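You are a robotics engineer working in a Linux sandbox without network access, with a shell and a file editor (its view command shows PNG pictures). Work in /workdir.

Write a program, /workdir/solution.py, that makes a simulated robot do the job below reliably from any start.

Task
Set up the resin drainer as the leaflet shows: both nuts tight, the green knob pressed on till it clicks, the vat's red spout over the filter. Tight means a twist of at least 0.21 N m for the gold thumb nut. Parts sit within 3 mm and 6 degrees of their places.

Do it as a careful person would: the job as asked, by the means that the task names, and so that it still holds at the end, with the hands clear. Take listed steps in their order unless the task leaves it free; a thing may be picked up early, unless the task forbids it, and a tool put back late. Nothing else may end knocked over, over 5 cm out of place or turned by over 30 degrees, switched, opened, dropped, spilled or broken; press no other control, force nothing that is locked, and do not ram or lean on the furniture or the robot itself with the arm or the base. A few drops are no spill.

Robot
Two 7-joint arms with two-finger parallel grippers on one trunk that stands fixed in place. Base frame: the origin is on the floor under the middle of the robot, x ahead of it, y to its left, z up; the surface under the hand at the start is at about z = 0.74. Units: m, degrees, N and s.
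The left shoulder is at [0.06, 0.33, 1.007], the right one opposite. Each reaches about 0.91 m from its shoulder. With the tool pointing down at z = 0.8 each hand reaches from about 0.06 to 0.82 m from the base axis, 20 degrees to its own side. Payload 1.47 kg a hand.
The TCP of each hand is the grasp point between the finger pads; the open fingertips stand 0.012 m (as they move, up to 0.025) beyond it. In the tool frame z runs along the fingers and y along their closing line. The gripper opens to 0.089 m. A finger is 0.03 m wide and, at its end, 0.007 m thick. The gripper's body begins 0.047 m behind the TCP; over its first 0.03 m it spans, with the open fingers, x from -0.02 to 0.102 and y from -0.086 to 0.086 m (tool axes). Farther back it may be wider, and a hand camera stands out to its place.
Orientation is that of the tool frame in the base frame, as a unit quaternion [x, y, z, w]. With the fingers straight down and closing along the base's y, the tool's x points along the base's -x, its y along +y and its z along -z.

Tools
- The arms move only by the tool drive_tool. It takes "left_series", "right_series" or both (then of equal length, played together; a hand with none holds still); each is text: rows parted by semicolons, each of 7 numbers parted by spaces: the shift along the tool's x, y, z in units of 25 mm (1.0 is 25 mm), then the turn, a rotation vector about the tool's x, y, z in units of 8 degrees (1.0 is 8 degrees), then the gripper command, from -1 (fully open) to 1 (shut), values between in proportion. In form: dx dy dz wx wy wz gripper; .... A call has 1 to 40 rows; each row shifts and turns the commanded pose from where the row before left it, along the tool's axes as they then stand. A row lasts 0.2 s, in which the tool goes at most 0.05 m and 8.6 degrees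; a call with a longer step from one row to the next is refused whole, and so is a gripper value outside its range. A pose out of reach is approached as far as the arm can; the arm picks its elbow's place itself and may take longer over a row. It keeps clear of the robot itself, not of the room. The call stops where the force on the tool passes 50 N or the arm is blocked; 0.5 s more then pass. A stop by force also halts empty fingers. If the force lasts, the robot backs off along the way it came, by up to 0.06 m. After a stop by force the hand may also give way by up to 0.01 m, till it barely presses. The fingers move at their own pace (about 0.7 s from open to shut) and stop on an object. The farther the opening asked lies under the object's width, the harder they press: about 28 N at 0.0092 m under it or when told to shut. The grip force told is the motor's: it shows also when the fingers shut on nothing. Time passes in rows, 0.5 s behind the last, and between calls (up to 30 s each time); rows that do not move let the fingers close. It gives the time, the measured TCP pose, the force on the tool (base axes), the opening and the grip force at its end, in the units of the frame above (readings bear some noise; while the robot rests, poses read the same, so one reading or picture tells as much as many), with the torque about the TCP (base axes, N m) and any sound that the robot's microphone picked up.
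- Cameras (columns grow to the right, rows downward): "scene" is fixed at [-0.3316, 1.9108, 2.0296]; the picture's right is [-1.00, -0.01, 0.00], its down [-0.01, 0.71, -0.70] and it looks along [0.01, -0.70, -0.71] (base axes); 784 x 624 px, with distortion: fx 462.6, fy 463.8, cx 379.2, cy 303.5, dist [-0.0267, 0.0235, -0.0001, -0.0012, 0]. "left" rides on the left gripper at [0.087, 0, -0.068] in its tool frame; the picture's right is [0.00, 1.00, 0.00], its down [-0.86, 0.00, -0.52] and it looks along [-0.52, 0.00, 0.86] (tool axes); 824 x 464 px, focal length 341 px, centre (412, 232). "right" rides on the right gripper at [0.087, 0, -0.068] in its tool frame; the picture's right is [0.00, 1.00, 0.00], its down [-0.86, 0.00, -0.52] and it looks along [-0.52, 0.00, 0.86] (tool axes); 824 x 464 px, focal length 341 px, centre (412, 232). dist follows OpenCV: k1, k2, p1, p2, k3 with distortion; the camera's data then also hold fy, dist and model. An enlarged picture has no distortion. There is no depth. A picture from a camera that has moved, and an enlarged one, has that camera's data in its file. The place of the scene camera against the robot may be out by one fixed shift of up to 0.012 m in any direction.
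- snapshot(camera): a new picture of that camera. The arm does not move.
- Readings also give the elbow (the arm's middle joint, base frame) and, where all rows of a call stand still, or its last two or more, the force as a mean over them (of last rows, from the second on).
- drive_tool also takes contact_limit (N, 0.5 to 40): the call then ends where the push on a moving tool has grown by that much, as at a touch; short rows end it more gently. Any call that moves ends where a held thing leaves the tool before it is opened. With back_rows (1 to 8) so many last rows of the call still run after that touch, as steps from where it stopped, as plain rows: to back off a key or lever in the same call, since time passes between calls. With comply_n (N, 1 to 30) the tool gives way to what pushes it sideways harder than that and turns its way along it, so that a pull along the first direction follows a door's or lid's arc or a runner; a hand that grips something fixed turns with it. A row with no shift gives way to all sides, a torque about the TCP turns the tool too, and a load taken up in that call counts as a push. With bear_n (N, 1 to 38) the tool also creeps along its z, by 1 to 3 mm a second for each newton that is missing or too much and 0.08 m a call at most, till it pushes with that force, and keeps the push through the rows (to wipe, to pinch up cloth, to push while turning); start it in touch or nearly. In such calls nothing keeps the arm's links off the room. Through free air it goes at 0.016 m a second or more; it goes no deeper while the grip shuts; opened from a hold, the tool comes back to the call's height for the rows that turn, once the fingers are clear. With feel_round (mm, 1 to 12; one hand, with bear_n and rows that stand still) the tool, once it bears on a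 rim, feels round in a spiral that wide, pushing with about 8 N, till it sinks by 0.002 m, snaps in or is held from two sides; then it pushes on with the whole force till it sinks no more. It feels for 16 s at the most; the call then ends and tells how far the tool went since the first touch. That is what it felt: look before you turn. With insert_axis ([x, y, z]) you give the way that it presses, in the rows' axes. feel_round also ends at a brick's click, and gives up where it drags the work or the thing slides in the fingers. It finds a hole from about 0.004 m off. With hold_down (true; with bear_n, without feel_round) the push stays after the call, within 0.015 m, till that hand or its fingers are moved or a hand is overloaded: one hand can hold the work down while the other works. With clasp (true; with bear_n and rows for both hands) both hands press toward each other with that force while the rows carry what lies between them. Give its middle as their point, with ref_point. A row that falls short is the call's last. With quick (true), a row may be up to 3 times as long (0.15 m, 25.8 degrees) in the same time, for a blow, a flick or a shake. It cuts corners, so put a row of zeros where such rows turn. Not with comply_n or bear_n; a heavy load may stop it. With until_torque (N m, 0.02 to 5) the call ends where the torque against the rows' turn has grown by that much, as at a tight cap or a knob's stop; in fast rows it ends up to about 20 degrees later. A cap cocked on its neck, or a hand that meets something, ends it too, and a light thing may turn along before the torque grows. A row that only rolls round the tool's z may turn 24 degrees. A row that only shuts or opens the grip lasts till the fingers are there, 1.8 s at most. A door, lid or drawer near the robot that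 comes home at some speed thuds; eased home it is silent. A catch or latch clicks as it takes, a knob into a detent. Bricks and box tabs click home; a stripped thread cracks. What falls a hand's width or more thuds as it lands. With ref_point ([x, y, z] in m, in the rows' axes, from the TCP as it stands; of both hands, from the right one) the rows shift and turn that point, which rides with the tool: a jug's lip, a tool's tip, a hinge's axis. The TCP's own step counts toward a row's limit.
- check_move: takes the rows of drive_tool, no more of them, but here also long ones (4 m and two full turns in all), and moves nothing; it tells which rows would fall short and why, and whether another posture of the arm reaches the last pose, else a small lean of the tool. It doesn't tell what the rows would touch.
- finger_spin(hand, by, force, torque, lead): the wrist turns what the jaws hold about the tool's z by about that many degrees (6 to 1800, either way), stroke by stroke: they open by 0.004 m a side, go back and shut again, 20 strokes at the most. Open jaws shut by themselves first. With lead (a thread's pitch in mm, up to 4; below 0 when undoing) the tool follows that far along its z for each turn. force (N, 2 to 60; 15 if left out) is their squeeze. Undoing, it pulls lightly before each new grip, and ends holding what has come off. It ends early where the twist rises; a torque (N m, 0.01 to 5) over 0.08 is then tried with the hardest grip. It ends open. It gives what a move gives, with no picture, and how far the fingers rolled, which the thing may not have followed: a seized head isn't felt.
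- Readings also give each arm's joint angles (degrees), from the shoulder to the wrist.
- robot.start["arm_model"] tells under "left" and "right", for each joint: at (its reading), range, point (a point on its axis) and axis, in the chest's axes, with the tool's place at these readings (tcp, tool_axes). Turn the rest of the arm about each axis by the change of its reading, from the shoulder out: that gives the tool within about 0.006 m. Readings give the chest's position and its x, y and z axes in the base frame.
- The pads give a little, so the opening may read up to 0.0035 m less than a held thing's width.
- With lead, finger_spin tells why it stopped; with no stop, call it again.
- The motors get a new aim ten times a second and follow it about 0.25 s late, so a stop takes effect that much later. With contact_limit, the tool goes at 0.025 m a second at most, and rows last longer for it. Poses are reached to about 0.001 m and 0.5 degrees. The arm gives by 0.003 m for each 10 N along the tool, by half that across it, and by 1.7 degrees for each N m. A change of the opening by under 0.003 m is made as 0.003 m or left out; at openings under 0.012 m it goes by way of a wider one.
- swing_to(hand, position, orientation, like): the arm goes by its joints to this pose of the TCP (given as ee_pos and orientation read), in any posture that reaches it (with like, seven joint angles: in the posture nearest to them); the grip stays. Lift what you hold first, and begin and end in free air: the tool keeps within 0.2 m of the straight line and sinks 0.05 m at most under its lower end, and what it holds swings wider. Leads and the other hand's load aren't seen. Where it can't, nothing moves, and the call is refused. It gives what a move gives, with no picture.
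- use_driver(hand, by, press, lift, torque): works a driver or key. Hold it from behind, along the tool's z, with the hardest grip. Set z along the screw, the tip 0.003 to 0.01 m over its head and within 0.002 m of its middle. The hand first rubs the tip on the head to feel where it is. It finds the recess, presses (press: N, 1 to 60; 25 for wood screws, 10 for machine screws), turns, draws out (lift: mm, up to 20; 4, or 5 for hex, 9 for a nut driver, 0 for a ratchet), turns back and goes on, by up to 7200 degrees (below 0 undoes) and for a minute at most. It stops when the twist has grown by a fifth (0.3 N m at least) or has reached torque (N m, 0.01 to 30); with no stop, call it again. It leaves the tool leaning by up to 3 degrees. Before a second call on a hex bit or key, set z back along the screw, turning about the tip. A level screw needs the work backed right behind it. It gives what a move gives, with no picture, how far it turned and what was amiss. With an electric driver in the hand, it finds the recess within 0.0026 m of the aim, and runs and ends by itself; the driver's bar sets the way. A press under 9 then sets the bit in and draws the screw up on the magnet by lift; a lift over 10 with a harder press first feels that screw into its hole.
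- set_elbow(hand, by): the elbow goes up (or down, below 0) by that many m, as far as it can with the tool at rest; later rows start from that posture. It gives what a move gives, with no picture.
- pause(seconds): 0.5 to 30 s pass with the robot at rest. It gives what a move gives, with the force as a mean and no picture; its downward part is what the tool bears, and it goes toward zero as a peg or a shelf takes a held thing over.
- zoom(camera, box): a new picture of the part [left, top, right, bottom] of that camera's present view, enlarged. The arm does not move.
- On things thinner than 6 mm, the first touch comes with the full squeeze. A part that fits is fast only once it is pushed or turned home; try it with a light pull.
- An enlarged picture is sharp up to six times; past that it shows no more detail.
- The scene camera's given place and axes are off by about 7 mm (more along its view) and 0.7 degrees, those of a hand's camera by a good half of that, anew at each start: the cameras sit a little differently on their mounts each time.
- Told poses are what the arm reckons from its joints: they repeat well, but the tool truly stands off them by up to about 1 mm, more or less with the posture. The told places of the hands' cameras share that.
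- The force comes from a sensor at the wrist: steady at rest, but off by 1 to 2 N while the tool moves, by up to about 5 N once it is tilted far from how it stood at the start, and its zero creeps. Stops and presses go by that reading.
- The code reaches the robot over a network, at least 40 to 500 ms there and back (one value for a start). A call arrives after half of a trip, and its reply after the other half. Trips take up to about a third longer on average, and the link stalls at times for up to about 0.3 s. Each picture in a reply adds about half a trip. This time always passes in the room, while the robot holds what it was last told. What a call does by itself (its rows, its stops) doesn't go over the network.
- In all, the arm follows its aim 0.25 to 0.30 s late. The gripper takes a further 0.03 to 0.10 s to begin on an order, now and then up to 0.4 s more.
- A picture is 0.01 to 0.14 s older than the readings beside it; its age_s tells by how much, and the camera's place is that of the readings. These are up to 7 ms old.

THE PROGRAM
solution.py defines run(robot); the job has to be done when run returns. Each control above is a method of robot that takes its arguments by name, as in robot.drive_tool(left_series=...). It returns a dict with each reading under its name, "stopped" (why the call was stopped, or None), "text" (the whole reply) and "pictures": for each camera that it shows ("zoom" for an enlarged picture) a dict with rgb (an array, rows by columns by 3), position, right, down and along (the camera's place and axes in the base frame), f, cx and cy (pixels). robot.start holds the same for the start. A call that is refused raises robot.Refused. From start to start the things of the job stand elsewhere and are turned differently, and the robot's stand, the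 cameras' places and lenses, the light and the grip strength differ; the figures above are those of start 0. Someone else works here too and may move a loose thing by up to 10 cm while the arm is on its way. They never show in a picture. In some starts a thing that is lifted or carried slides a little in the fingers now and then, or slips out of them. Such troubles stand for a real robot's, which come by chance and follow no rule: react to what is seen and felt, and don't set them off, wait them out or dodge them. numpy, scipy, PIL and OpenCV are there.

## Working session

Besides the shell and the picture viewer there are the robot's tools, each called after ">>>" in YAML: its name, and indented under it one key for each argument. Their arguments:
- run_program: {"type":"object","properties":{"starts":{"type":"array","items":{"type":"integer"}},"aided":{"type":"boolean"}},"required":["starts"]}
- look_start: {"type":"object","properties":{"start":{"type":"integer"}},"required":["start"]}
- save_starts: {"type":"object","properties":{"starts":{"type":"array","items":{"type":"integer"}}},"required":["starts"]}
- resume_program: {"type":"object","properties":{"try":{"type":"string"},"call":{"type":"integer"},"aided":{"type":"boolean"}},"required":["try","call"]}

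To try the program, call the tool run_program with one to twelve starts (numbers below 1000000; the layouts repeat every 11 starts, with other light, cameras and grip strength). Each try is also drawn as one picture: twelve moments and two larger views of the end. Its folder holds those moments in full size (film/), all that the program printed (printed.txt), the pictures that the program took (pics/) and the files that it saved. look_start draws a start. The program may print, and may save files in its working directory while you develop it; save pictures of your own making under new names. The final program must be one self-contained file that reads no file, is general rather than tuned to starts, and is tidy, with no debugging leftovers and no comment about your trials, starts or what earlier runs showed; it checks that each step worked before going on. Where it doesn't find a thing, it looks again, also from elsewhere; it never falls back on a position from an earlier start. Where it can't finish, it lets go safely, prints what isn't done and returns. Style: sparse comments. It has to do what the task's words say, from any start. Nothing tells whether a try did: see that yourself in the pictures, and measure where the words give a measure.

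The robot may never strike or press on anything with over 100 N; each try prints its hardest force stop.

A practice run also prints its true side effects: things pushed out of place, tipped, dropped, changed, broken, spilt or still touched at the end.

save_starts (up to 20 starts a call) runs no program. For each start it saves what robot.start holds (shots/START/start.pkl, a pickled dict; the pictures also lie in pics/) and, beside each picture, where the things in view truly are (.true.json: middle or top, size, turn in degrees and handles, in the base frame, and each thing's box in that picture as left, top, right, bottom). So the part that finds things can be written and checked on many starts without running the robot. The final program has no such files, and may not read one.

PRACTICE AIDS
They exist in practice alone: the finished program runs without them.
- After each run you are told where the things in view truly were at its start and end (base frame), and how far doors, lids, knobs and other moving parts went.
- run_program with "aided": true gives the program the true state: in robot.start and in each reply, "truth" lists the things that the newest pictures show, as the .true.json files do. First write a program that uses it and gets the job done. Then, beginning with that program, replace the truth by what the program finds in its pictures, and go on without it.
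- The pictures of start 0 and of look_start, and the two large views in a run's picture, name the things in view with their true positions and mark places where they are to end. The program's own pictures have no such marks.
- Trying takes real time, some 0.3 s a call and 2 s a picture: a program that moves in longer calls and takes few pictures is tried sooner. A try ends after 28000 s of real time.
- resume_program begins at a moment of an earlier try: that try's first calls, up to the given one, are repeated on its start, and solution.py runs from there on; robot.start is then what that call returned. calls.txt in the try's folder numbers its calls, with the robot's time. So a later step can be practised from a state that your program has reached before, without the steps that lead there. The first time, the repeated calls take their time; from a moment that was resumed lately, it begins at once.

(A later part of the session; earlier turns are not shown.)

```bash
cd /workdir && cat src/l_worker.py
```

```text
# ---------------------------------------------------------------- looking, taking and putting

SURVEY = (("left", (0.44, 0.36, 1.10), (0,), -15), ("right", (0.40, -0.25, 1.10), (0,), -15),
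          ("right", (0.60, -0.38, 1.10), (90, -90), -25), ("right", (0.74, -0.17, 1.11), (180,), -35),
          ("right", (0.36, -0.33, 1.12), (120, 150, 180, 210, 240), 0), ("left", (0.60, 0.10, 1.10), (90, -90), -25),
          ("left", (0.77, 0.30, 1.10), (180,), -38))
HOPS = [(0, 0), (0, 0)] + [(r * np.cos(a), r * np.sin(a)) for r, turn in ((0.0012, 0), (0.0024, 0.8))
                           for a in turn + np.pi * np.array([0, 1, 0.5, 1.5])]


class Hold:
    """A part in a hand: its pose in the tool frame, and where it came from."""

    def __init__(self, name, hand, grip, pose, opening, origin, carrier):
        self.name, self.hand, self.grip, self.pose = name, hand, grip, pose
        self.opening, self.origin, self.carrier = opening, origin, carrier


class Worker:
    def __init__(self, robot):
        self.rig, self.world, self.held = Rig(robot), World(), None
        self.tactics, self.sweeps = Tactics(self.rig, self.world), 0

    def travel(self, hand, joints, opening=None, park=True):
        rig = self.rig
        if park:
            self.park(other(hand))
        if opening is not None and opening < rig.asked[hand]:
            rig.jaws(hand, opening)
        load = skin_balls(self.held.name, self.held.pose) if self.held and self.held.hand == hand else None
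        route = Planner(rig, hand, self.world.room(), self.world.poses).route(joints, rig.opening(hand), load)
        if route is None:
            raise Trouble(f"there is no free route for the {hand} arm")
        for posture in route:
            rig.swing(hand, posture)
            self.feel()
        if opening is not None and opening > rig.asked[hand]:
            rig.jaws(hand, opening)

    def park(self, hand):
        parked = self.tactics.parked.get(hand)
        if parked is not None and np.abs(self.rig.joints(hand) - parked)[:6].max() > 8:
            parked[6] = np.clip(self.rig.joints(hand)[6], parked[6] - 20, parked[6] + 20).clip(-150, 150)
            self.travel(hand, parked, park=False)

    def sweep(self):
        """Pictures of the whole bench from above, from other places each time."""
        views, rng = [], np.random.default_rng(self.sweeps)
        spread, self.sweeps = min(self.sweeps, 1), self.sweeps + 1
        for hand, place, yaws, pitch in SURVEY:
            place, yaws = place + spread * rng.uniform(-0.07, 0.05, 3) * [1, 1, 0], np.add(yaws, spread * rng.uniform(-35, 35))
            planner = Planner(self.rig, hand, self.world.room(), self.world.poses, self.tactics.parked.get(other(hand)))
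            way = planner.way(shift(*place) @ hand_down(yaws, pitch), Stroke(), Stroke())
            if way:
                try:
                    self.travel(hand, way.joints, WIDEST)
                except Trouble as trouble:
                    print(trouble)
                views.append(self.rig.snapshot(hand))
        return views

    def survey(self):
        first = [self.rig.view(hand, self.rig.state["pictures"][hand]) for hand in HANDS]
        self.world.survey(first + self.sweep())
        self.tactics.choose_parking()

    def search(self, name):
        """Look for a missing thing: round where it was from several sides, then everywhere."""
        near, views = self.world.lost[name], []
        for _ in range(3 if near is not None else 0):
            way = self.tactics.viewpoint(np.array([*near[:2], BENCH + 0.03]), [view.camera[:3, 3] for view in views])
            if way:
                self.travel(way.hand, way.joints)
                views.append(self.rig.snapshot(way.hand))
                if self.world.find(name, views, near, 0.85 if len(views) == 1 else 0.65):
                    return
        if not self.world.find(name, views + self.sweep(), enough=0.5):
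            raise Trouble(f"the {kind(name)} is nowhere to be seen")

    def picture(self, hand, close=None):
        """A picture with the held part fitted in it; an enlarged one round close, if that is given."""
        rig = self.rig
        if close is None:
            view = rig.snapshot(hand)
        else:
            view = rig.zoom(hand, close, 0.045)
        if self.held:
            self.fit_held(view)
            view.screens.append((part(self.held.name).mesh, view.tool @ self.held.pose))
        return view

    def fit_held(self, view):
        """Follow the part in the fingers, where it may have slid or turned."""
        held, others = self.held, self.world.bodies()
        still, slid = (fit(Guess(held.name, view.tool @ held.pose, slack, view.tool @ shift(0, 0, 0.012)), [view], others)
                       for slack in ((0.7, 0.3, 0.25, 0.4, 1.0, 0.4), (4, 0.5, 5, 0.5, 6, 0.5)))
        best = slid if slid.support(still) > max(still.support(slid) + 0.25, 0.5) else still
        held.pose = inverse(view.tool) @ best.pose

    def look(self, hand, *names, around=False):
        """Bring the named things up to date, and with around also the others that are in view."""
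        world, view = self.world, self.picture(hand)
        changed = []
        for name in dict.fromkeys([*names, *(world.poses if around else ())]):
            if name not in world.poses or name == "leaflet" or (name in world.placed and name not in names):
                continue
            before = world.poses[name]
            close = np.linalg.norm(middle(name, before) - view.tool[:3, 3]) < 0.15 + part(name).mesh.radius
            there = world.refit(name, [view]) if close or name in names else None
            if name not in world.placed and (there is False and name in names or not there and world.gone(name, [view])):
                world.follow(name, [view])
                changed.append(name)
        if changed:
            raise Moved(f"the {kind(changed[0])} is not where it was")
        return view

    def feel(self):
        """Check that the held part is still between the fingers."""
        held = self.held
        if held and self.rig.opening(held.hand) < held.opening - max(0.006, 0.2 * held.opening):
            self.held = None
            self.world.lose(held.name, self.rig.tool(held.hand) @ held.pose)
            raise Moved(f"the {kind(held.name)} has slipped out of the fingers")

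    def reach(self, name, way):
        """Bring the open fingers round a part, aiming anew from each picture."""
        rig, world, hand = self.rig, self.world, way.hand
        offset = inverse(world.poses[name]) @ way.pose
        self.travel(hand, way.joints, way.come.opening)
        start = rig.tool(hand)
        try:
            for share in (0.4, 0.0):
                self.look(hand, name, around=share > 0)
                goal = way.come.poses(world.poses[name] @ offset, share)
                if rig.drive(hand, goal, speed=0.025, contact_limit=6)["stopped"]:
                    world.follow(name, [self.picture(hand)])
                    raise Trouble(f"the fingers met something on their way to the {kind(name)}")
            self.look(hand, name)
            if apart(rig.tool(hand), world.poses[name] @ offset) > 0.0018:
                rig.drive(hand, world.poses[name] @ offset, speed=0.02, contact_limit=6)
        except Trouble:
            rig.drive(hand, start, contact_limit=15)
            raise
        return start

    def pick(self, name, way):
        rig, world, hand, grip = self.rig, self.world, way.hand, way.grip
        start = self.reach(name, way)
        rig.jaws(hand, max(0.0, grip.width - 0.015))
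        if not -0.004 - 0.004 * (name == "roll") < rig.opening(hand) - grip.width < 0.003:
            rig.jaws(hand, grip.wide)
            rig.drive(hand, start, contact_limit=15)
            world.follow(name, [self.picture(hand)])
            raise Trouble(f"the fingers did not close properly on the {kind(name)}")
        tool, carrier = rig.tool(hand), world.on.get(name)
        origin = world.take(name)
        in_hand = inverse(tool) @ origin
        self.held = Hold(name, hand, grip, centred(name, in_hand, grip), rig.opening(hand), origin, carrier)
        self.picture(hand)
        rig.drive(hand, way.go.poses(tool, 1), speed=0.04)
        self.feel()

    def height(self, goal):
        """How far the held part is above a goal."""
        return (self.rig.tool(self.held.hand) @ self.held.pose)[2, 3] - goal[2, 3]

    def carry(self, goal, **options):
        """Move the held part straight to a pose."""
        stopped = self.rig.drive(self.held.hand, goal @ inverse(self.held.pose), **options)["stopped"]
        self.feel()
        return stopped

    def lower(self, goal, depth, limit=5):
        """Down past the rim and on till the part rests. Tells how far above the goal it is then."""
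        if not (depth and self.carry(shift(0, 0, depth - 0.005) @ goal, speed=0.008, contact_limit=limit)):
            if self.height(goal) < 0.016 or not self.carry(shift(0, 0, 0.006) @ goal, speed=0.02, contact_limit=limit):
                self.carry(shift(0, 0, -0.003 - 0.0006 * limit) @ goal, speed=0.012, contact_limit=limit)
        return self.height(goal)

    def hover(self, goals, depth):
        """Bring the held part over one of the goals. Tells the way and which goal it is."""
        held = self.held
        way = self.tactics.put(self.tactics.planner(held.hand), held.name, held.pose, held.grip, goals, depth)
        if not way:
            raise Trouble(f"the {kind(held.name)} can't be put there as it is held")
        self.travel(held.hand, way.joints)
        return way

    def release(self, way):
        held, rig = self.held, self.rig
        self.world.poses[held.name] = rig.tool(held.hand) @ held.pose
        self.held = None
        rig.jaws(held.hand, held.grip.loose)
        rig.drive(held.hand, way.go.poses(rig.tool(held.hand), 1), speed=0.06)

    def set_down(self, goals, depth=0.0):
        """Put the held part on the bench, or back into the block."""
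        held, world = self.held, self.world
        way = self.hover(goals, depth)
        goal = goals[way.index]
        self.look(held.hand, around=True)
        self.carry(shift(0, 0, depth + 0.005) @ goal, speed=0.025, contact_limit=5)
        if self.lower(goal, depth) > 0.005:
            self.carry(shift(0, 0, depth + HOVER) @ goal, speed=0.04)
            raise Trouble(f"the {kind(held.name)} met something as it was set down")
        self.release(way)
        world.poses[held.name], world.on[held.name] = goal, "block" if depth else None
        self.look(held.hand, held.name)

    def put_away(self):
        """Free the hand after a mishap."""
        held, world = self.held, self.world
        options = [(alike(held.name, held.origin), SEATS[held.name].depth)] * (held.carrier == "block")
        near = self.rig.tool(held.hand)[:3, 3]
        options += [(self.tactics.resting(held.name, spot, rest), 0.0)
                    for rest in part(held.name).rests[held.name == "scraper":] for spot in self.tactics.spots(held.name, near)]
        for goals, depth in options:
            if self.tactics.put(self.tactics.planner(held.hand), held.name, held.pose, held.grip, goals, depth):
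                return self.set_down(goals, depth)
        raise Trouble(f"there is no place to set the {kind(held.name)} down")

    def insert(self):
        """Put the held part into its seat, and let go only once it is all the way in."""
        held, world = self.held, self.world
        name, hand = held.name, held.hand
        depth = SEATS[name].depth - THREAD * (kind(name) == "nut")
        way = self.hover(alike(name, world.entry(name)), depth)
        for hop in HOPS:
            self.look(hand, *world.under(name), around=True)
            for _ in range(3):
                before = alike(name, world.entry(name))[way.index] @ inverse(held.pose)
                self.carry(shift(*hop, depth + 0.005) @ before @ held.pose, speed=0.025, contact_limit=5)
                self.look_closely(depth)
                goal = shift(*hop, 0) @ alike(name, world.entry(name))[way.index]
                off = (self.rig.tool(hand) @ held.pose - goal)[:2, 3]
                if np.linalg.norm(off) < 0.0015:
                    break
                self.carry(shift(0, 0, depth + 0.012) @ goal, speed=0.04)
            self.carry(shift(0, 0, depth + 0.003) @ goal, speed=0.025)
            height = self.lower(goal, depth)
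            if SEATED < height < depth - 0.003:
                height = self.lower(goal, 0, 11)
            if height < SEATED:
                break
            self.carry(shift(0, 0, depth + HOVER) @ goal, speed=0.03)
        else:
            raise Trouble(f"the {kind(name)} does not go into its place")
        if name == "vat":
            self.carry(self.rig.tool(hand) @ held.pose @ mm(0, -7), speed=0.008, contact_limit=2.5)
        self.release(way)
        world.placed.add(name)
        world.on[name] = SEATS[name].parent
        self.confirm(hand, name)

    def look_closely(self, depth):
        """An enlarged picture of the part's lower end and of what it goes into."""
        held, world = self.held, self.world
        if held.name in ("cradle", "vat"):
            return self.look(held.hand, *world.under(held.name))
        view = self.picture(held.hand, world.entry(held.name)[:3, 3] + Z * depth)
        world.refit(world.under(held.name)[-1], [view], (1, 1, 0, 0, 0, 0.1))

    def confirm(self, hand, name):
        """See that a part which was let go sits where it belongs."""
        world = self.world
        view = self.look(hand, *world.under(name))
        if world.refit(name, [view], (2, 2, 2, 1.5, 1.5, 2)) is False or not world.sits(name):
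            world.lose(name, world.poses[name])
            raise Trouble(f"the {kind(name)} does not sit right")


def centred(name, in_hand, grip):
    """The part's pose in the tool frame once the pads have squared and centred it."""
    ideal = inverse(alike(name, np.eye(4)) @ grip.pose)
    ideal = ideal[np.argmax([np.trace(pose[:3, :3].T @ in_hand[:3, :3]) for pose in ideal])]
    pads = np.array([0, 0, fingertip(grip.width) - 0.012])
    x, _, z = apply(in_hand @ inverse(ideal), pads[None])[0]
    about_y = np.degrees(turn_between(np.eye(4), in_hand @ inverse(ideal))[1])
    return shift(x, 0, z) @ rot_y(about_y) @ shift(*-pads) @ ideal
```

>>> resume_program:
  try: "013_start4"
  call: 267
  aided: true

```text
start 4: the program ran to its end; ended at 396 s after 10 calls; force stops 0; side effects: ds knob is still touched; picture: runs/014_start4/film.png
truly, at the start (base frame, m): drainer base middle [0.55, 0.09, 0.761], turned -14.0 degrees; square post middle [0.673, 0.455, 0.837], turned -90.0 degrees; square post middle [0.673, 0.39, 0.837], turned -90.0 degrees; small brown bottle middle [0.916, 0.247, 0.79], turned 89.0 degrees; blue funnel middle [0.836, 0.396, 0.767], turned 145.0 degrees; pink filter middle [0.476, 0.292, 0.759], turned -96.0 degrees; yellow cradle middle [0.43, -0.165, 0.769], turned 71.0 degrees; small black vat middle [0.698, -0.252, 0.754], turned -13.0 degrees; orange scraper middle [0.598, 0.267, 0.808], turned -90.0 degrees; red bottle top middle [0.753, 0.488, 0.749], turned 110.0 degrees; wooden spindle middle [0.67, -0.065, 0.812], turned -127.0 degrees; short paper roll middle [0.487, 0.486, 0.795], turned 174.0 degrees; gold thumb nut middle [0.747, -0.44, 0.747], turned 163.0 degrees; gold thumb nut middle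 [0.68, -0.428, 0.747], turned -151.0 degrees; green knob middle [0.808, 0.24, 0.749], turned 11.0 degrees; wooden parts block middle [0.628, 0.365, 0.757], turned -90.0 degrees
truly, at the end (base frame, m): drainer base middle [0.55, 0.09, 0.761], turned -14.0 degrees; square post middle [0.673, 0.455, 0.837], turned -90.0 degrees; square post middle [0.673, 0.39, 0.837], turned -90.0 degrees; small brown bottle middle [0.54, 0.051, 0.804], turned -1.0 degrees; blue funnel middle [0.54, 0.05, 0.863], turned 131.0 degrees; pink filter middle [0.541, 0.05, 0.883], turned -95.0 degrees; yellow cradle middle [0.43, -0.165, 0.769], turned 71.0 degrees; small black vat middle [0.698, -0.252, 0.754], turned -13.0 degrees; orange scraper middle [0.426, 0.08, 0.816], turned 165.0 degrees; red bottle top middle [0.469, 0.052, 0.781], turned -90.0 degrees; wooden spindle middle [0.638, 0.026, 0.826], turned -112.0 degrees; short paper roll middle [0.638, 0.025, 0.825], turned 78.0 degrees; gold thumb nut middle [0.747, -0.44, 0.747], turned 163.0 degrees; gold thumb nut middle [0.68, -0.428, 0.747], turned -151.0 degrees; green knob middle [0.639, 0.026, 0.897], turned -34.0 degrees; leaflet middle [0.884, -0.23, 0.873], turned -88.0 degrees
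plain3 364.9 [-0.1 -0.6 -2.9] [ 0.1 -0.1  0.1] [0.1, 0.1, 1.4] [0.04, 0.03, 0.0] stopped in row 5 (left hand): the force on the tool changed by as much as was asked; the commanded pose now lies on the row's line, as far along as the tool got 
comply 371.5 [  1.    0.  -12.4] [-0.3  0.1  0.1] [0.1, 0.3, 2.0] [0.03, 0.08, -0.01] stopped in row 13 (left hand): the force on the tool changed by as much as was asked; the commanded pose now lies on the row's line, as far along as the tool go 
plain3 378.5 [  0.   -0.1 -12.4] [-0.2  0.1 -0. ] [0.1, 0.1, 1.5] [0.04, 0.04, 0.0] stopped in row 11 (left hand): the force on the tool changed by as much as was asked; the commanded pose now lies on the row's line, as far along as the tool go 
feel 395.7 [  1.1   0.5 -12.9] [-0.1 -0.2 -0.9] [-1.2, -0.2, 6.7] None clock: 395.7
left_ee_pos: [0.6388, 0.0283, 0.9177]
left_orientation: [0.601, 0.784, -0.093, 0.125]
left_ft_force: [-1.2, -0.2, 6.7]
left_mean force: [-0.5, 0.38, 6.54]
left_moment: [0.01, 0.06, 0.02]
left_opening: 0.0415
left_grasp_force: 28.0
left_joint angles: [20.9, 29.8, 3.4, 88.7, 15.6, 51.0, 120.0]
left_elbow: [0.2369, 0.259, 1.235]
right_ee_pos: [0.27, -0.4003, 1.1597]
right_orientation: [0.976, -0.217, 0.001,
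[('en knob', [0.639, 0.026, 0.897], 1)]
```

>>> resume_program:
  try: "013_start7"
  call: 213
  aided: true

```text
start 7: the program ran to its end; ended at 323 s after 10 calls; force stops 0; side effects: ds roll is still touched; picture: runs/015_start7/film.png
truly, at the start (base frame, m): drainer base middle [0.566, -0.056, 0.761], turned -28.0 degrees; square post middle [0.561, 0.359, 0.837], turned -88.0 degrees; square post middle [0.564, 0.294, 0.837], turned -88.0 degrees; small brown bottle middle [0.843, 0.414, 0.79], turned 58.0 degrees; blue funnel middle [0.39, 0.286, 0.759], turned 34.0 degrees; pink filter middle [0.676, 0.449, 0.759], turned -72.0 degrees; yellow cradle middle [0.426, -0.337, 0.769], turned -158.0 degrees; small black vat middle [0.7, -0.292, 0.754], turned -12.0 degrees; orange scraper middle [0.494, 0.168, 0.808], turned -88.0 degrees; red bottle top middle [0.682, 0.368, 0.749], turned -71.0 degrees; wooden spindle middle [0.927, 0.329, 0.812], turned 158.0 degrees; short paper roll middle [0.734, 0.18, 0.795], turned 133.0 degrees; gold thumb nut middle [0.597, -0.549, 0.747], turned 103.0 degrees; gold thumb nut middle [0.676, -0.471, 0.747], turned -102.0 degrees; green knob middle [0.813, -0.024, 0.749], turned 116.0 degrees
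truly, at the end (base frame, m): drainer base middle [0.566, -0.056, 0.761], turned -28.0 degrees; square post middle [0.561, 0.359, 0.837], turned -88.0 degrees; square post middle [0.564, 0.294, 0.837], turned -88.0 degrees; small brown bottle middle [0.547, -0.091, 0.804], turned -14.0 degrees; blue funnel middle [0.547, -0.09, 0.863], turned -13.0 degrees; pink filter middle [0.676, 0.449, 0.759], turned -72.0 degrees; yellow cradle middle [0.426, -0.337, 0.769], turned -158.0 degrees; small black vat middle [0.7, -0.292, 0.754], turned -12.0 degrees; orange scraper middle [0.444, -0.035, 0.816], turned -28.0 degrees; red bottle top middle [0.481, -0.074, 0.763], turned -114.0 degrees; wooden spindle middle [0.636, -0.14, 0.826], turned 116.0 degrees; short paper roll middle [0.637, -0.141, 0.859], turned 90.0 degrees; green knob middle [0.813, -0.024, 0.749], turned 116.0 degrees; leaflet middle [0.894, -0.318, 0.873], turned -87.0 degrees; wooden parts block middle [0.52, 0.267, 0.757], turned -88.0 degrees
plain3 296.9 [-0.3  0.2 -8. ] [0. 0. 0.] [-0.2, 0.2, 0.2] [-0.04, -0.04, 0.01] stopped in row 8 (left hand): the force on the tool changed by as much as was asked; the commanded pose now lies on the row's line, as far along as the tool got 
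comply 303.5 [-0.5 -0.6 -8.5] [-0.2 -0.   0.1] [-0.4, 0.0, -0.2] [0.0, -0.03, 0.02] stopped in row 13 (left hand): the force on the tool changed by as much as was asked; the commanded pose now lies on the row's line, as far along as the tool go 
plain3 310.3 [ -0.4  -0.2 -12.3] [ 0.2  0.1 -0. ] [-0.3, 0.0, -0.2] [0.01, -0.03, 0.02] stopped in row 10 (left hand): the force on the tool changed by as much as was asked; the commanded pose now lies on the row's line, as far along as the tool go 
feel 323.0 [ -0.2   0.  -91.7] [ 0.2  0.1 -0. ] [-0.1, -0.2, -0.5] None clock: 323.0
left_ee_pos: [0.6352, -0.1401, 0.9004]
left_orientation: [0.865, -0.479, 0.129, 0.069]
left_ft_force: [-0.1, -0.2, -0.5]
left_mean force: [-0.1, -0.15, -0.5]
left_moment: [0.04, 0.02, 0.02]
left_opening: 0.0579
left_grasp_force: 27.6
left_joint angles: [28.3, 49.5, 16.7, 61.8, -8.8, 54.1, -16.2]
left_elbow: [0.2779, 0.1959, 1.159]
right_ee_pos: [0.2702, -0.3999, 1.1599]
right_orientation: [0.875, -0.484,
[('er roll', [0.637, -0.141, 0.859], 0)]
```

```bash
cd /workdir && cat src/m_job.py src/k_tactics.py
```

```text
# ---------------------------------------------------------------- the job

TIGHT = 0.28
FASTENED = ("knob", "nut1", "nut2")


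class Job(Worker):
    def __init__(self, robot):
        super().__init__(robot)
        self.fast, self.checked = set(), {}

    def done(self, name):
        return name in self.world.placed and (name in self.fast or name not in FASTENED)

    def next_part(self):
        return next((name for name in ORDER if not self.done(name)), None)

    def fetch(self, transfer, fixed=()):
        """Clear the way for a transfer, or if it is clear take the part. Tells whether it is in the hand."""
        name, pick = transfer.name, transfer.pick
        if transfer.blockers:
            self.set_aside(min(transfer.blockers, key=ORDER.index), (*fixed, name))
            return False
        key = (kind(name), pick.hand, pick.grip)
        self.tactics.shunned[key] = self.tactics.shunned.get(key, 0) + 0.5
        self.pick(name, pick)
        return True

    def set_aside(self, name, fixed=(), transfer=None):
        transfer = transfer or self.tactics.to_spot(name, fixed)
        if not transfer:
            self.world.lose(name, self.world.poses[name])
            raise Trouble(f"the {kind(name)} can't be taken where it seems to be")
        if self.fetch(transfer, fixed):
            self.set_down(alike(name, transfer.goal))

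    def boxed_in(self, name):
        """A later part that could not be taken any more once this one is in place."""
        world, tactics = self.world, self.tactics
        others = [later for later in world.loose() if later != name]
        for later in others:
            if apart(self.checked.get(later, np.eye(4)), world.poses[later]) > 0.01:
                if tactics.reachable(later, *tactics.future(later)):
                    self.checked[later] = world.poses[later]
                elif (not tactics.reachable(later, {**world.poses, name: world.seat(name)}, others)
                      and tactics.reachable(later, world.poses, world.loose())):
                    return later

    def install(self, name):
        world, tactics = self.world, self.tactics
        twin = kind(name) + "2"
        if twin != name and twin in world.loose():
            first = tactics.to_seat(name)
            world.swap(name, twin)
            if cheapest([first, tactics.to_seat(name)]) is first:
                world.swap(name, twin)
        early = self.boxed_in(name)
        if early:
            self.checked[early] = world.poses[early]
            return self.set_aside(early)
        direct = tactics.to_seat(name)
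        if not direct or direct.cost > 6:
            staged = tactics.to_spot(name, limit=direct.cost - 3 if direct else np.inf)
            if staged or not direct:
                return self.set_aside(name, (), staged)
        if self.fetch(direct):
            self.insert()

    def press_knob(self):
        rig, world = self.rig, self.world
        way = self.tactics.press(world.poses["knob"] @ mm(z=19))
        if not way:
            raise Trouble("the knob can't be pressed from any side")
        offset = inverse(world.poses["knob"]) @ way.pose
        self.travel(way.hand, way.joints, 0.0)
        self.look(way.hand, "base", "roll", "knob")
        goal, rig.heard = world.poses["knob"] @ offset, ""
        rig.drive(way.hand, shift(0, 0, 0.005) @ goal, contact_limit=5)
        for force in (16, 26, 36):
            rig.drive(way.hand, shift(0, 0, -0.03) @ goal, speed=0.008, contact_limit=force)
            if rig.clicked():
                self.fast.add("knob")
                break
        rig.drive(way.hand, way.go.poses(goal, 1), speed=0.06)
        if "knob" not in self.fast:
            raise Trouble("the knob has not clicked")
        self.confirm(way.hand, "knob")

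    def screw(self, name):
        """Run a nut down stroke by stroke, then tighten it while reading the twist."""
        rig, world = self.rig, self.world
        way, sweep = self.tactics.wrench(name)
        if not way:
            raise Trouble("the nut can't be turned from any side")
        hand, grip = way.hand, way.grip
        world.poses[name] = shift(*world.poses[name][:3, 3])
        way.pose = shift(*(world.poses[name] - world.seat(name))[:3, 3]) @ way.pose
        offset = inverse(world.poses[name]) @ way.pose
        self.reach(name, way)
        try:
            turned = 0.0
            while turned < 4000:
                nut, rest = world.poses[name], world.seat(name)[2, 3]
                rig.drive(hand, nut @ offset, speed=0.02)
                rig.jaws(hand, grip.width - 0.015)
                if abs(rig.opening(hand) - grip.width) > 0.003:
                    raise Trouble("the fingers did not close properly on the nut")
                sink = min(LEAD * sweep / 360, max(0.0, nut[2, 3] - rest))
                went, firm = rig.circle(hand, nut[:3, 3], -sweep, -sink, until_torque=0.12)
                if firm:
                    more, twist_now = self.tighten(hand, nut[:3, 3], sweep + went)
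                    went += more
                    if twist_now >= TIGHT:
                        self.fast.add(name)
                        return
                turned -= went
                rig.jaws(hand, grip.loose)
                rig.circle(hand, nut[:3, 3], -went, 0.0)
                world.poses[name] = shift(0, 0, sink * went / sweep) @ nut
                self.look(hand, "cradle", name)
            raise Trouble("the nut does not get tight")
        finally:
            rig.jaws(hand, grip.loose)
            rig.drive(hand, way.go.poses(rig.tool(hand), 1), speed=0.06)

    def tighten(self, hand, centre, room):
        """Turn on in small steps till the twist is enough or the stroke ends. Tells the turn and the twist."""
        rig, went, twist_now = self.rig, 0.0, 0.0
        zero = rig.twist_about(hand, centre)
        while twist_now < TIGHT and room + went > 2:
            went += rig.circle(hand, centre, -min(room + went, 4 if twist_now > 0.1 else 8), 0.0, step=2)[0]
            twist_now = rig.twist_about(hand, centre) - zero
        return went, twist_now

    def step(self):
        """Do the next thing that needs doing."""
        world, name = self.world, self.next_part()
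        self.fast &= world.placed
        if self.held:
            self.put_away()
        elif world.lost:
            self.search(min(world.lost, key=SEARCH_ORDER.index))
        elif name not in world.placed:
            self.install(name)
        elif name == "knob":
            self.press_knob()
        else:
            self.screw(name)

    def work(self):
        mishaps = {}
        self.survey()
        while self.next_part():
            name = self.next_part()
            try:
                self.step()
                mishaps[name] = mishaps.get(name, 0) + 0.5
            except Trouble as trouble:
                print(f"{trouble}; trying again")
                mishaps[name] = mishaps.get(name, 0) + (0.5 if isinstance(trouble, Moved) else 1)
            if mishaps[name] > 10:
                return

    def finish(self):
        """Let go of whatever is held and bring the hands clear."""
        for action in [self.put_away] * bool(self.held) + [lambda hand=hand: self.park(hand) for hand in HANDS]:
            try:
                action()
            except Trouble as trouble:
                print(trouble)


def run(robot):
    job = Job(robot)
    try:
        job.work()
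    finally:
        job.finish()
        missing = [name for name in ORDER if not job.done(name)]
        print("Not done: " + ", ".join(missing) if missing else "The drainer is set up.")
# ---------------------------------------------------------------- which hand, which grip, by way of where

STEPS = (("cap", "scraper"), ("bottle", "spindle"), ("funnel", "roll"), ("filter", "knob"), ("post1", "post2"),
         ("cradle",), ("nut1", "nut2"), ("vat",))
ORDER = [name for step in STEPS for name in step]
HOVER, SEATED = 0.018, 0.0028
YAWS = np.arange(0, 360, 15.0)


class Transfer:
    """One hand takes a part by one grip and brings it to a goal."""

    def __init__(self, name, pick, put, goal, cost):
        self.name, self.pick, self.put, self.goal, self.cost = name, pick, put, goal, cost
        self.blockers = pick.blockers | put.blockers


def cheapest(options):
    return min((option for option in options if option), key=lambda option: option.cost, default=None)


class Tactics:
    def __init__(self, rig, world):
        self.rig, self.world, self.shunned, self.parked = rig, world, {}, {}

    def planner(self, hand, poses=None):
        poses = self.world.poses if poses is None else poses
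        return Planner(self.rig, hand, self.world.room(), poses, self.parked.get(other(hand)))

    def choose_parking(self):
        for hand, side in zip(HANDS, (1, -1)):
            poses = np.concatenate([shift(x, side * y, 1.16) @ hand_down(YAWS) for x, y in ((0.27, 0.4), (0.33, 0.34))])
            way = self.planner(hand).way(poses, Stroke(), Stroke(), travel=0.2, costs=np.repeat([0, 0.6], len(YAWS)))
            self.parked[hand] = way.joints if way else self.rig.joints(hand)

    def pick(self, planner, name, pose, grip, movable=()):
        load, touched = skin_balls(name, inverse(grip.pose)), planner.touching(name, pose, 0.002)
        lift = Stroke(Z * max(0.05, HOVER + SEATS[name].depth * (SEATS[name].parent in touched)), 0, grip.width, load)
        way = None
        for come in (Stroke(back=0.07, opening=grip.wide), Stroke(Z * 0.065, 0.015, grip.wide, cost=0.3)):
            if not way or way.cost > 1.5:
                way = cheapest([way, planner.way(alike(name, pose) @ grip.pose, come, lift, name, touched, movable)])
        if way:
            way.grip = grip
            way.cost += grip.cost + self.shunned.get((kind(name), planner.hand, grip), 0)
        return way

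    def put(self, planner, name, in_hand, grip, goals, depth, movable=()):
        come, way = Stroke(Z * (depth + HOVER), 0, grip.width, skin_balls(name, in_hand)), None
        touched = planner.touching(name, goals[0], 0.004) if depth else []
        for go in (Stroke(back=0.06, opening=grip.loose), Stroke(Z * 0.055, 0.005, grip.loose, cost=0.3)):
            if not way or way.cost > 1.5:
                way = cheapest([way, planner.way(goals @ inverse(in_hand), come, go, None, touched, movable)])
        return way

    def transfer(self, name, poses, goals, depth, movable, picks=None, limit=np.inf):
        """The cheapest transfer of a part, among things that stand at poses, to one of the goals."""
        picks, best = {} if picks is None else picks, None
        rest = {known: pose for known, pose in poses.items() if known != name}
        planners = {hand: (self.planner(hand, poses), self.planner(hand, rest)) for hand in HANDS}
        for grip in sorted(part(name).grips, key=lambda grip: grip.cost):
            for hand, (before, after) in planners.items():
                if grip.cost + 0.4 > limit:
                    return best
                if (hand, grip) not in picks:
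                    picks[hand, grip] = self.pick(before, name, poses[name], grip, movable)
                pick = picks[hand, grip]
                if pick and pick.cost + 0.2 < limit:
                    after.now = pick.joints
                    put = self.put(after, name, inverse(grip.pose), grip, goals, depth, movable)
                    if put and pick.cost + put.cost < limit:
                        best = Transfer(name, pick, put, goals[put.index], pick.cost + put.cost)
                        limit = best.cost
        return best

    def future(self, name):
        """How things will stand when it is the part's turn, and which of them will still be loose."""
        before = [earlier for earlier in ORDER[:ORDER.index(name)] if earlier not in self.world.placed]
        poses = {**self.world.poses, **{earlier: self.world.seat(earlier) for earlier in before}}
        return poses, [loose for loose in self.world.loose() if loose not in before and loose != name]

    def to_seat(self, name, pose=None, limit=np.inf):
        poses, movable = self.future(name)
        poses[name] = poses[name] if pose is None else pose
        return self.transfer(name, poses, alike(name, self.world.seat(name)), SEATS[name].depth, movable, None, limit)

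    def reachable(self, name, poses, movable):
        planners = [self.planner(hand, poses) for hand in HANDS]
        movable = [loose for loose in movable if loose != name]
        return any(self.pick(planner, name, poses[name], grip, movable) for grip in part(name).grips for planner in planners)

    def press(self, top):
        """A way to bring the tips of the shut fingers down on a point."""
        tilts = np.array(MILD)
        tips = [Grip(0, 0, tilt, beyond=15 / np.tan(np.radians(abs(tilt) or 90))).pose for tilt in tilts]
        poses = np.concatenate([shift(*top[:3, 3]) @ rot_z(YAWS) @ pose for pose in tips])
        stroke, costs = Stroke(Z * 0.04, 0.0, 0.0), np.repeat(np.abs(tilts) / 15, len(YAWS))
        return cheapest(self.planner(hand).way(poses, stroke, stroke, "knob", ["roll", "spindle"], costs=costs)
                        for hand in HANDS)

    def wrench(self, name):
        """A way to take hold of a nut, and the angle that the hand can then turn it clockwise."""
        seat, best = self.world.seat(name), (np.inf, None, 0)
        for grip in part(name).grips[:len(MILD)]:
            for hand in HANDS:
                if grip.cost + 0.8 < best[0]:
                    way, sweep = self.planner(hand, {**self.world.poses, name: seat}).sweep(shift(*seat[:3, 3]), grip, name)
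                    if way and way.cost + grip.cost + 300 / sweep < best[0]:
                        way.grip, best = grip, (way.cost + grip.cost + 300 / sweep, way, sweep)
        return best[1:]

    def spots(self, name, near, count=7):
        """Free places on the bench, best first."""
        world = self.world
        grid = np.mgrid[0.29:0.72:0.02, -0.44:0.45:0.02].reshape(2, -1).T
        gap = np.minimum(grid[:, 0] - world.low[0] + 0.04, grid[:, 1] - world.low[1] - 0.03)
        for known, pose in world.poses.items():
            if known != name:
                points = apply(pose, part(known).skin)
                room = np.linalg.norm(grid[:, None] - points[:, :2], axis=2) - 0.15 * (points[:, 2] - BENCH)
                gap = np.minimum(gap, room.min(1) - 0.03 * (known == "base"))
        gap -= 0.8 * part(name).mesh.radius
        score = np.minimum(gap, 0.08) - 0.1 * np.abs(grid[:, 0] - 0.42) - 0.04 * np.linalg.norm(grid - near[:2], axis=1)
        score[gap < 0.0] = -np.inf
        while count and np.isfinite(score.max()):
            spot, count = grid[score.argmax()], count - 1
            score[np.linalg.norm(grid - spot, axis=1) < 0.09] = -np.inf
            yield spot

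    @staticmethod
    def resting(name, spot, rest):
        """The poses in which the part may lie so on that spot."""
        poses = shift(*spot, BENCH) @ rot_z(YAWS) @ shift(*-middle(name, rest)[:2]) @ rest
        return poses if abs(rest[2, 2]) > 0.99 else np.concatenate([alike(name, pose)[::2] for pose in poses[::2]])

    def to_spot(self, name, fixed=(), limit=np.inf):
        """The cheapest transfer to a free place from which the part can go on to its seat."""
        world, picks, best, tried = self.world, {}, None, 0
        movable = [loose for loose in world.loose() if loose != name and loose not in fixed]
        for rest in part(name).rests[name == "scraper":]:
            for spot in self.spots(name, middle(name, world.poses[name])):
                first = self.transfer(name, world.poses, self.resting(name, spot, rest), 0, movable, picks, limit - 1)
                second = first and self.to_seat(name, first.goal, limit - first.cost)
                if second:
                    first.cost += second.cost
                    best, limit, tried = first, first.cost, tried + 1
                if tried >= 2 or (best and best.cost < 4):
                    return best
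            if best:
                break
        return best

    def viewpoint(self, point, seen_from=(), distance=0.3, hands=HANDS):
        """A way to bring a camera to where it sees the point, from another side than before."""
        poses = np.concatenate([hand_down(YAWS[::2], pitch) for pitch in (10, -10, -25, -40, -55)])
        poses = shift(*point) @ poses @ shift(*-(EYE + GAZE * distance))
        eyes = apply(poses, EYE[None])[:, 0]
        rays = point + (eyes - point)[:, None] * np.linspace(0.15, 1, 16)[:, None]
        rays = np.concatenate([rays, np.full(rays.shape[:2] + (1,), 0.004)], 2)
        costs = np.where(poses[:, 2, 3] < BENCH + 0.2, np.inf, 1.5 * (1 - unit(eyes - point)[:, 2]))
        for eye in seen_from:
            costs += 3 * np.maximum(0, unit(eyes - point) @ unit(eye - point) - 0.6)
        ways = []
        for hand in hands:
            planner = self.planner(hand)
            hidden = np.min(list(planner.gaps(rays, ["room"]).values()), axis=0, initial=1) < 0
            stay = Stroke(opening=self.rig.opening(hand))
            ways.append(planner.way(poses, stay, stay, costs=costs + 2 * hidden))
        return cheapest(ways)
```

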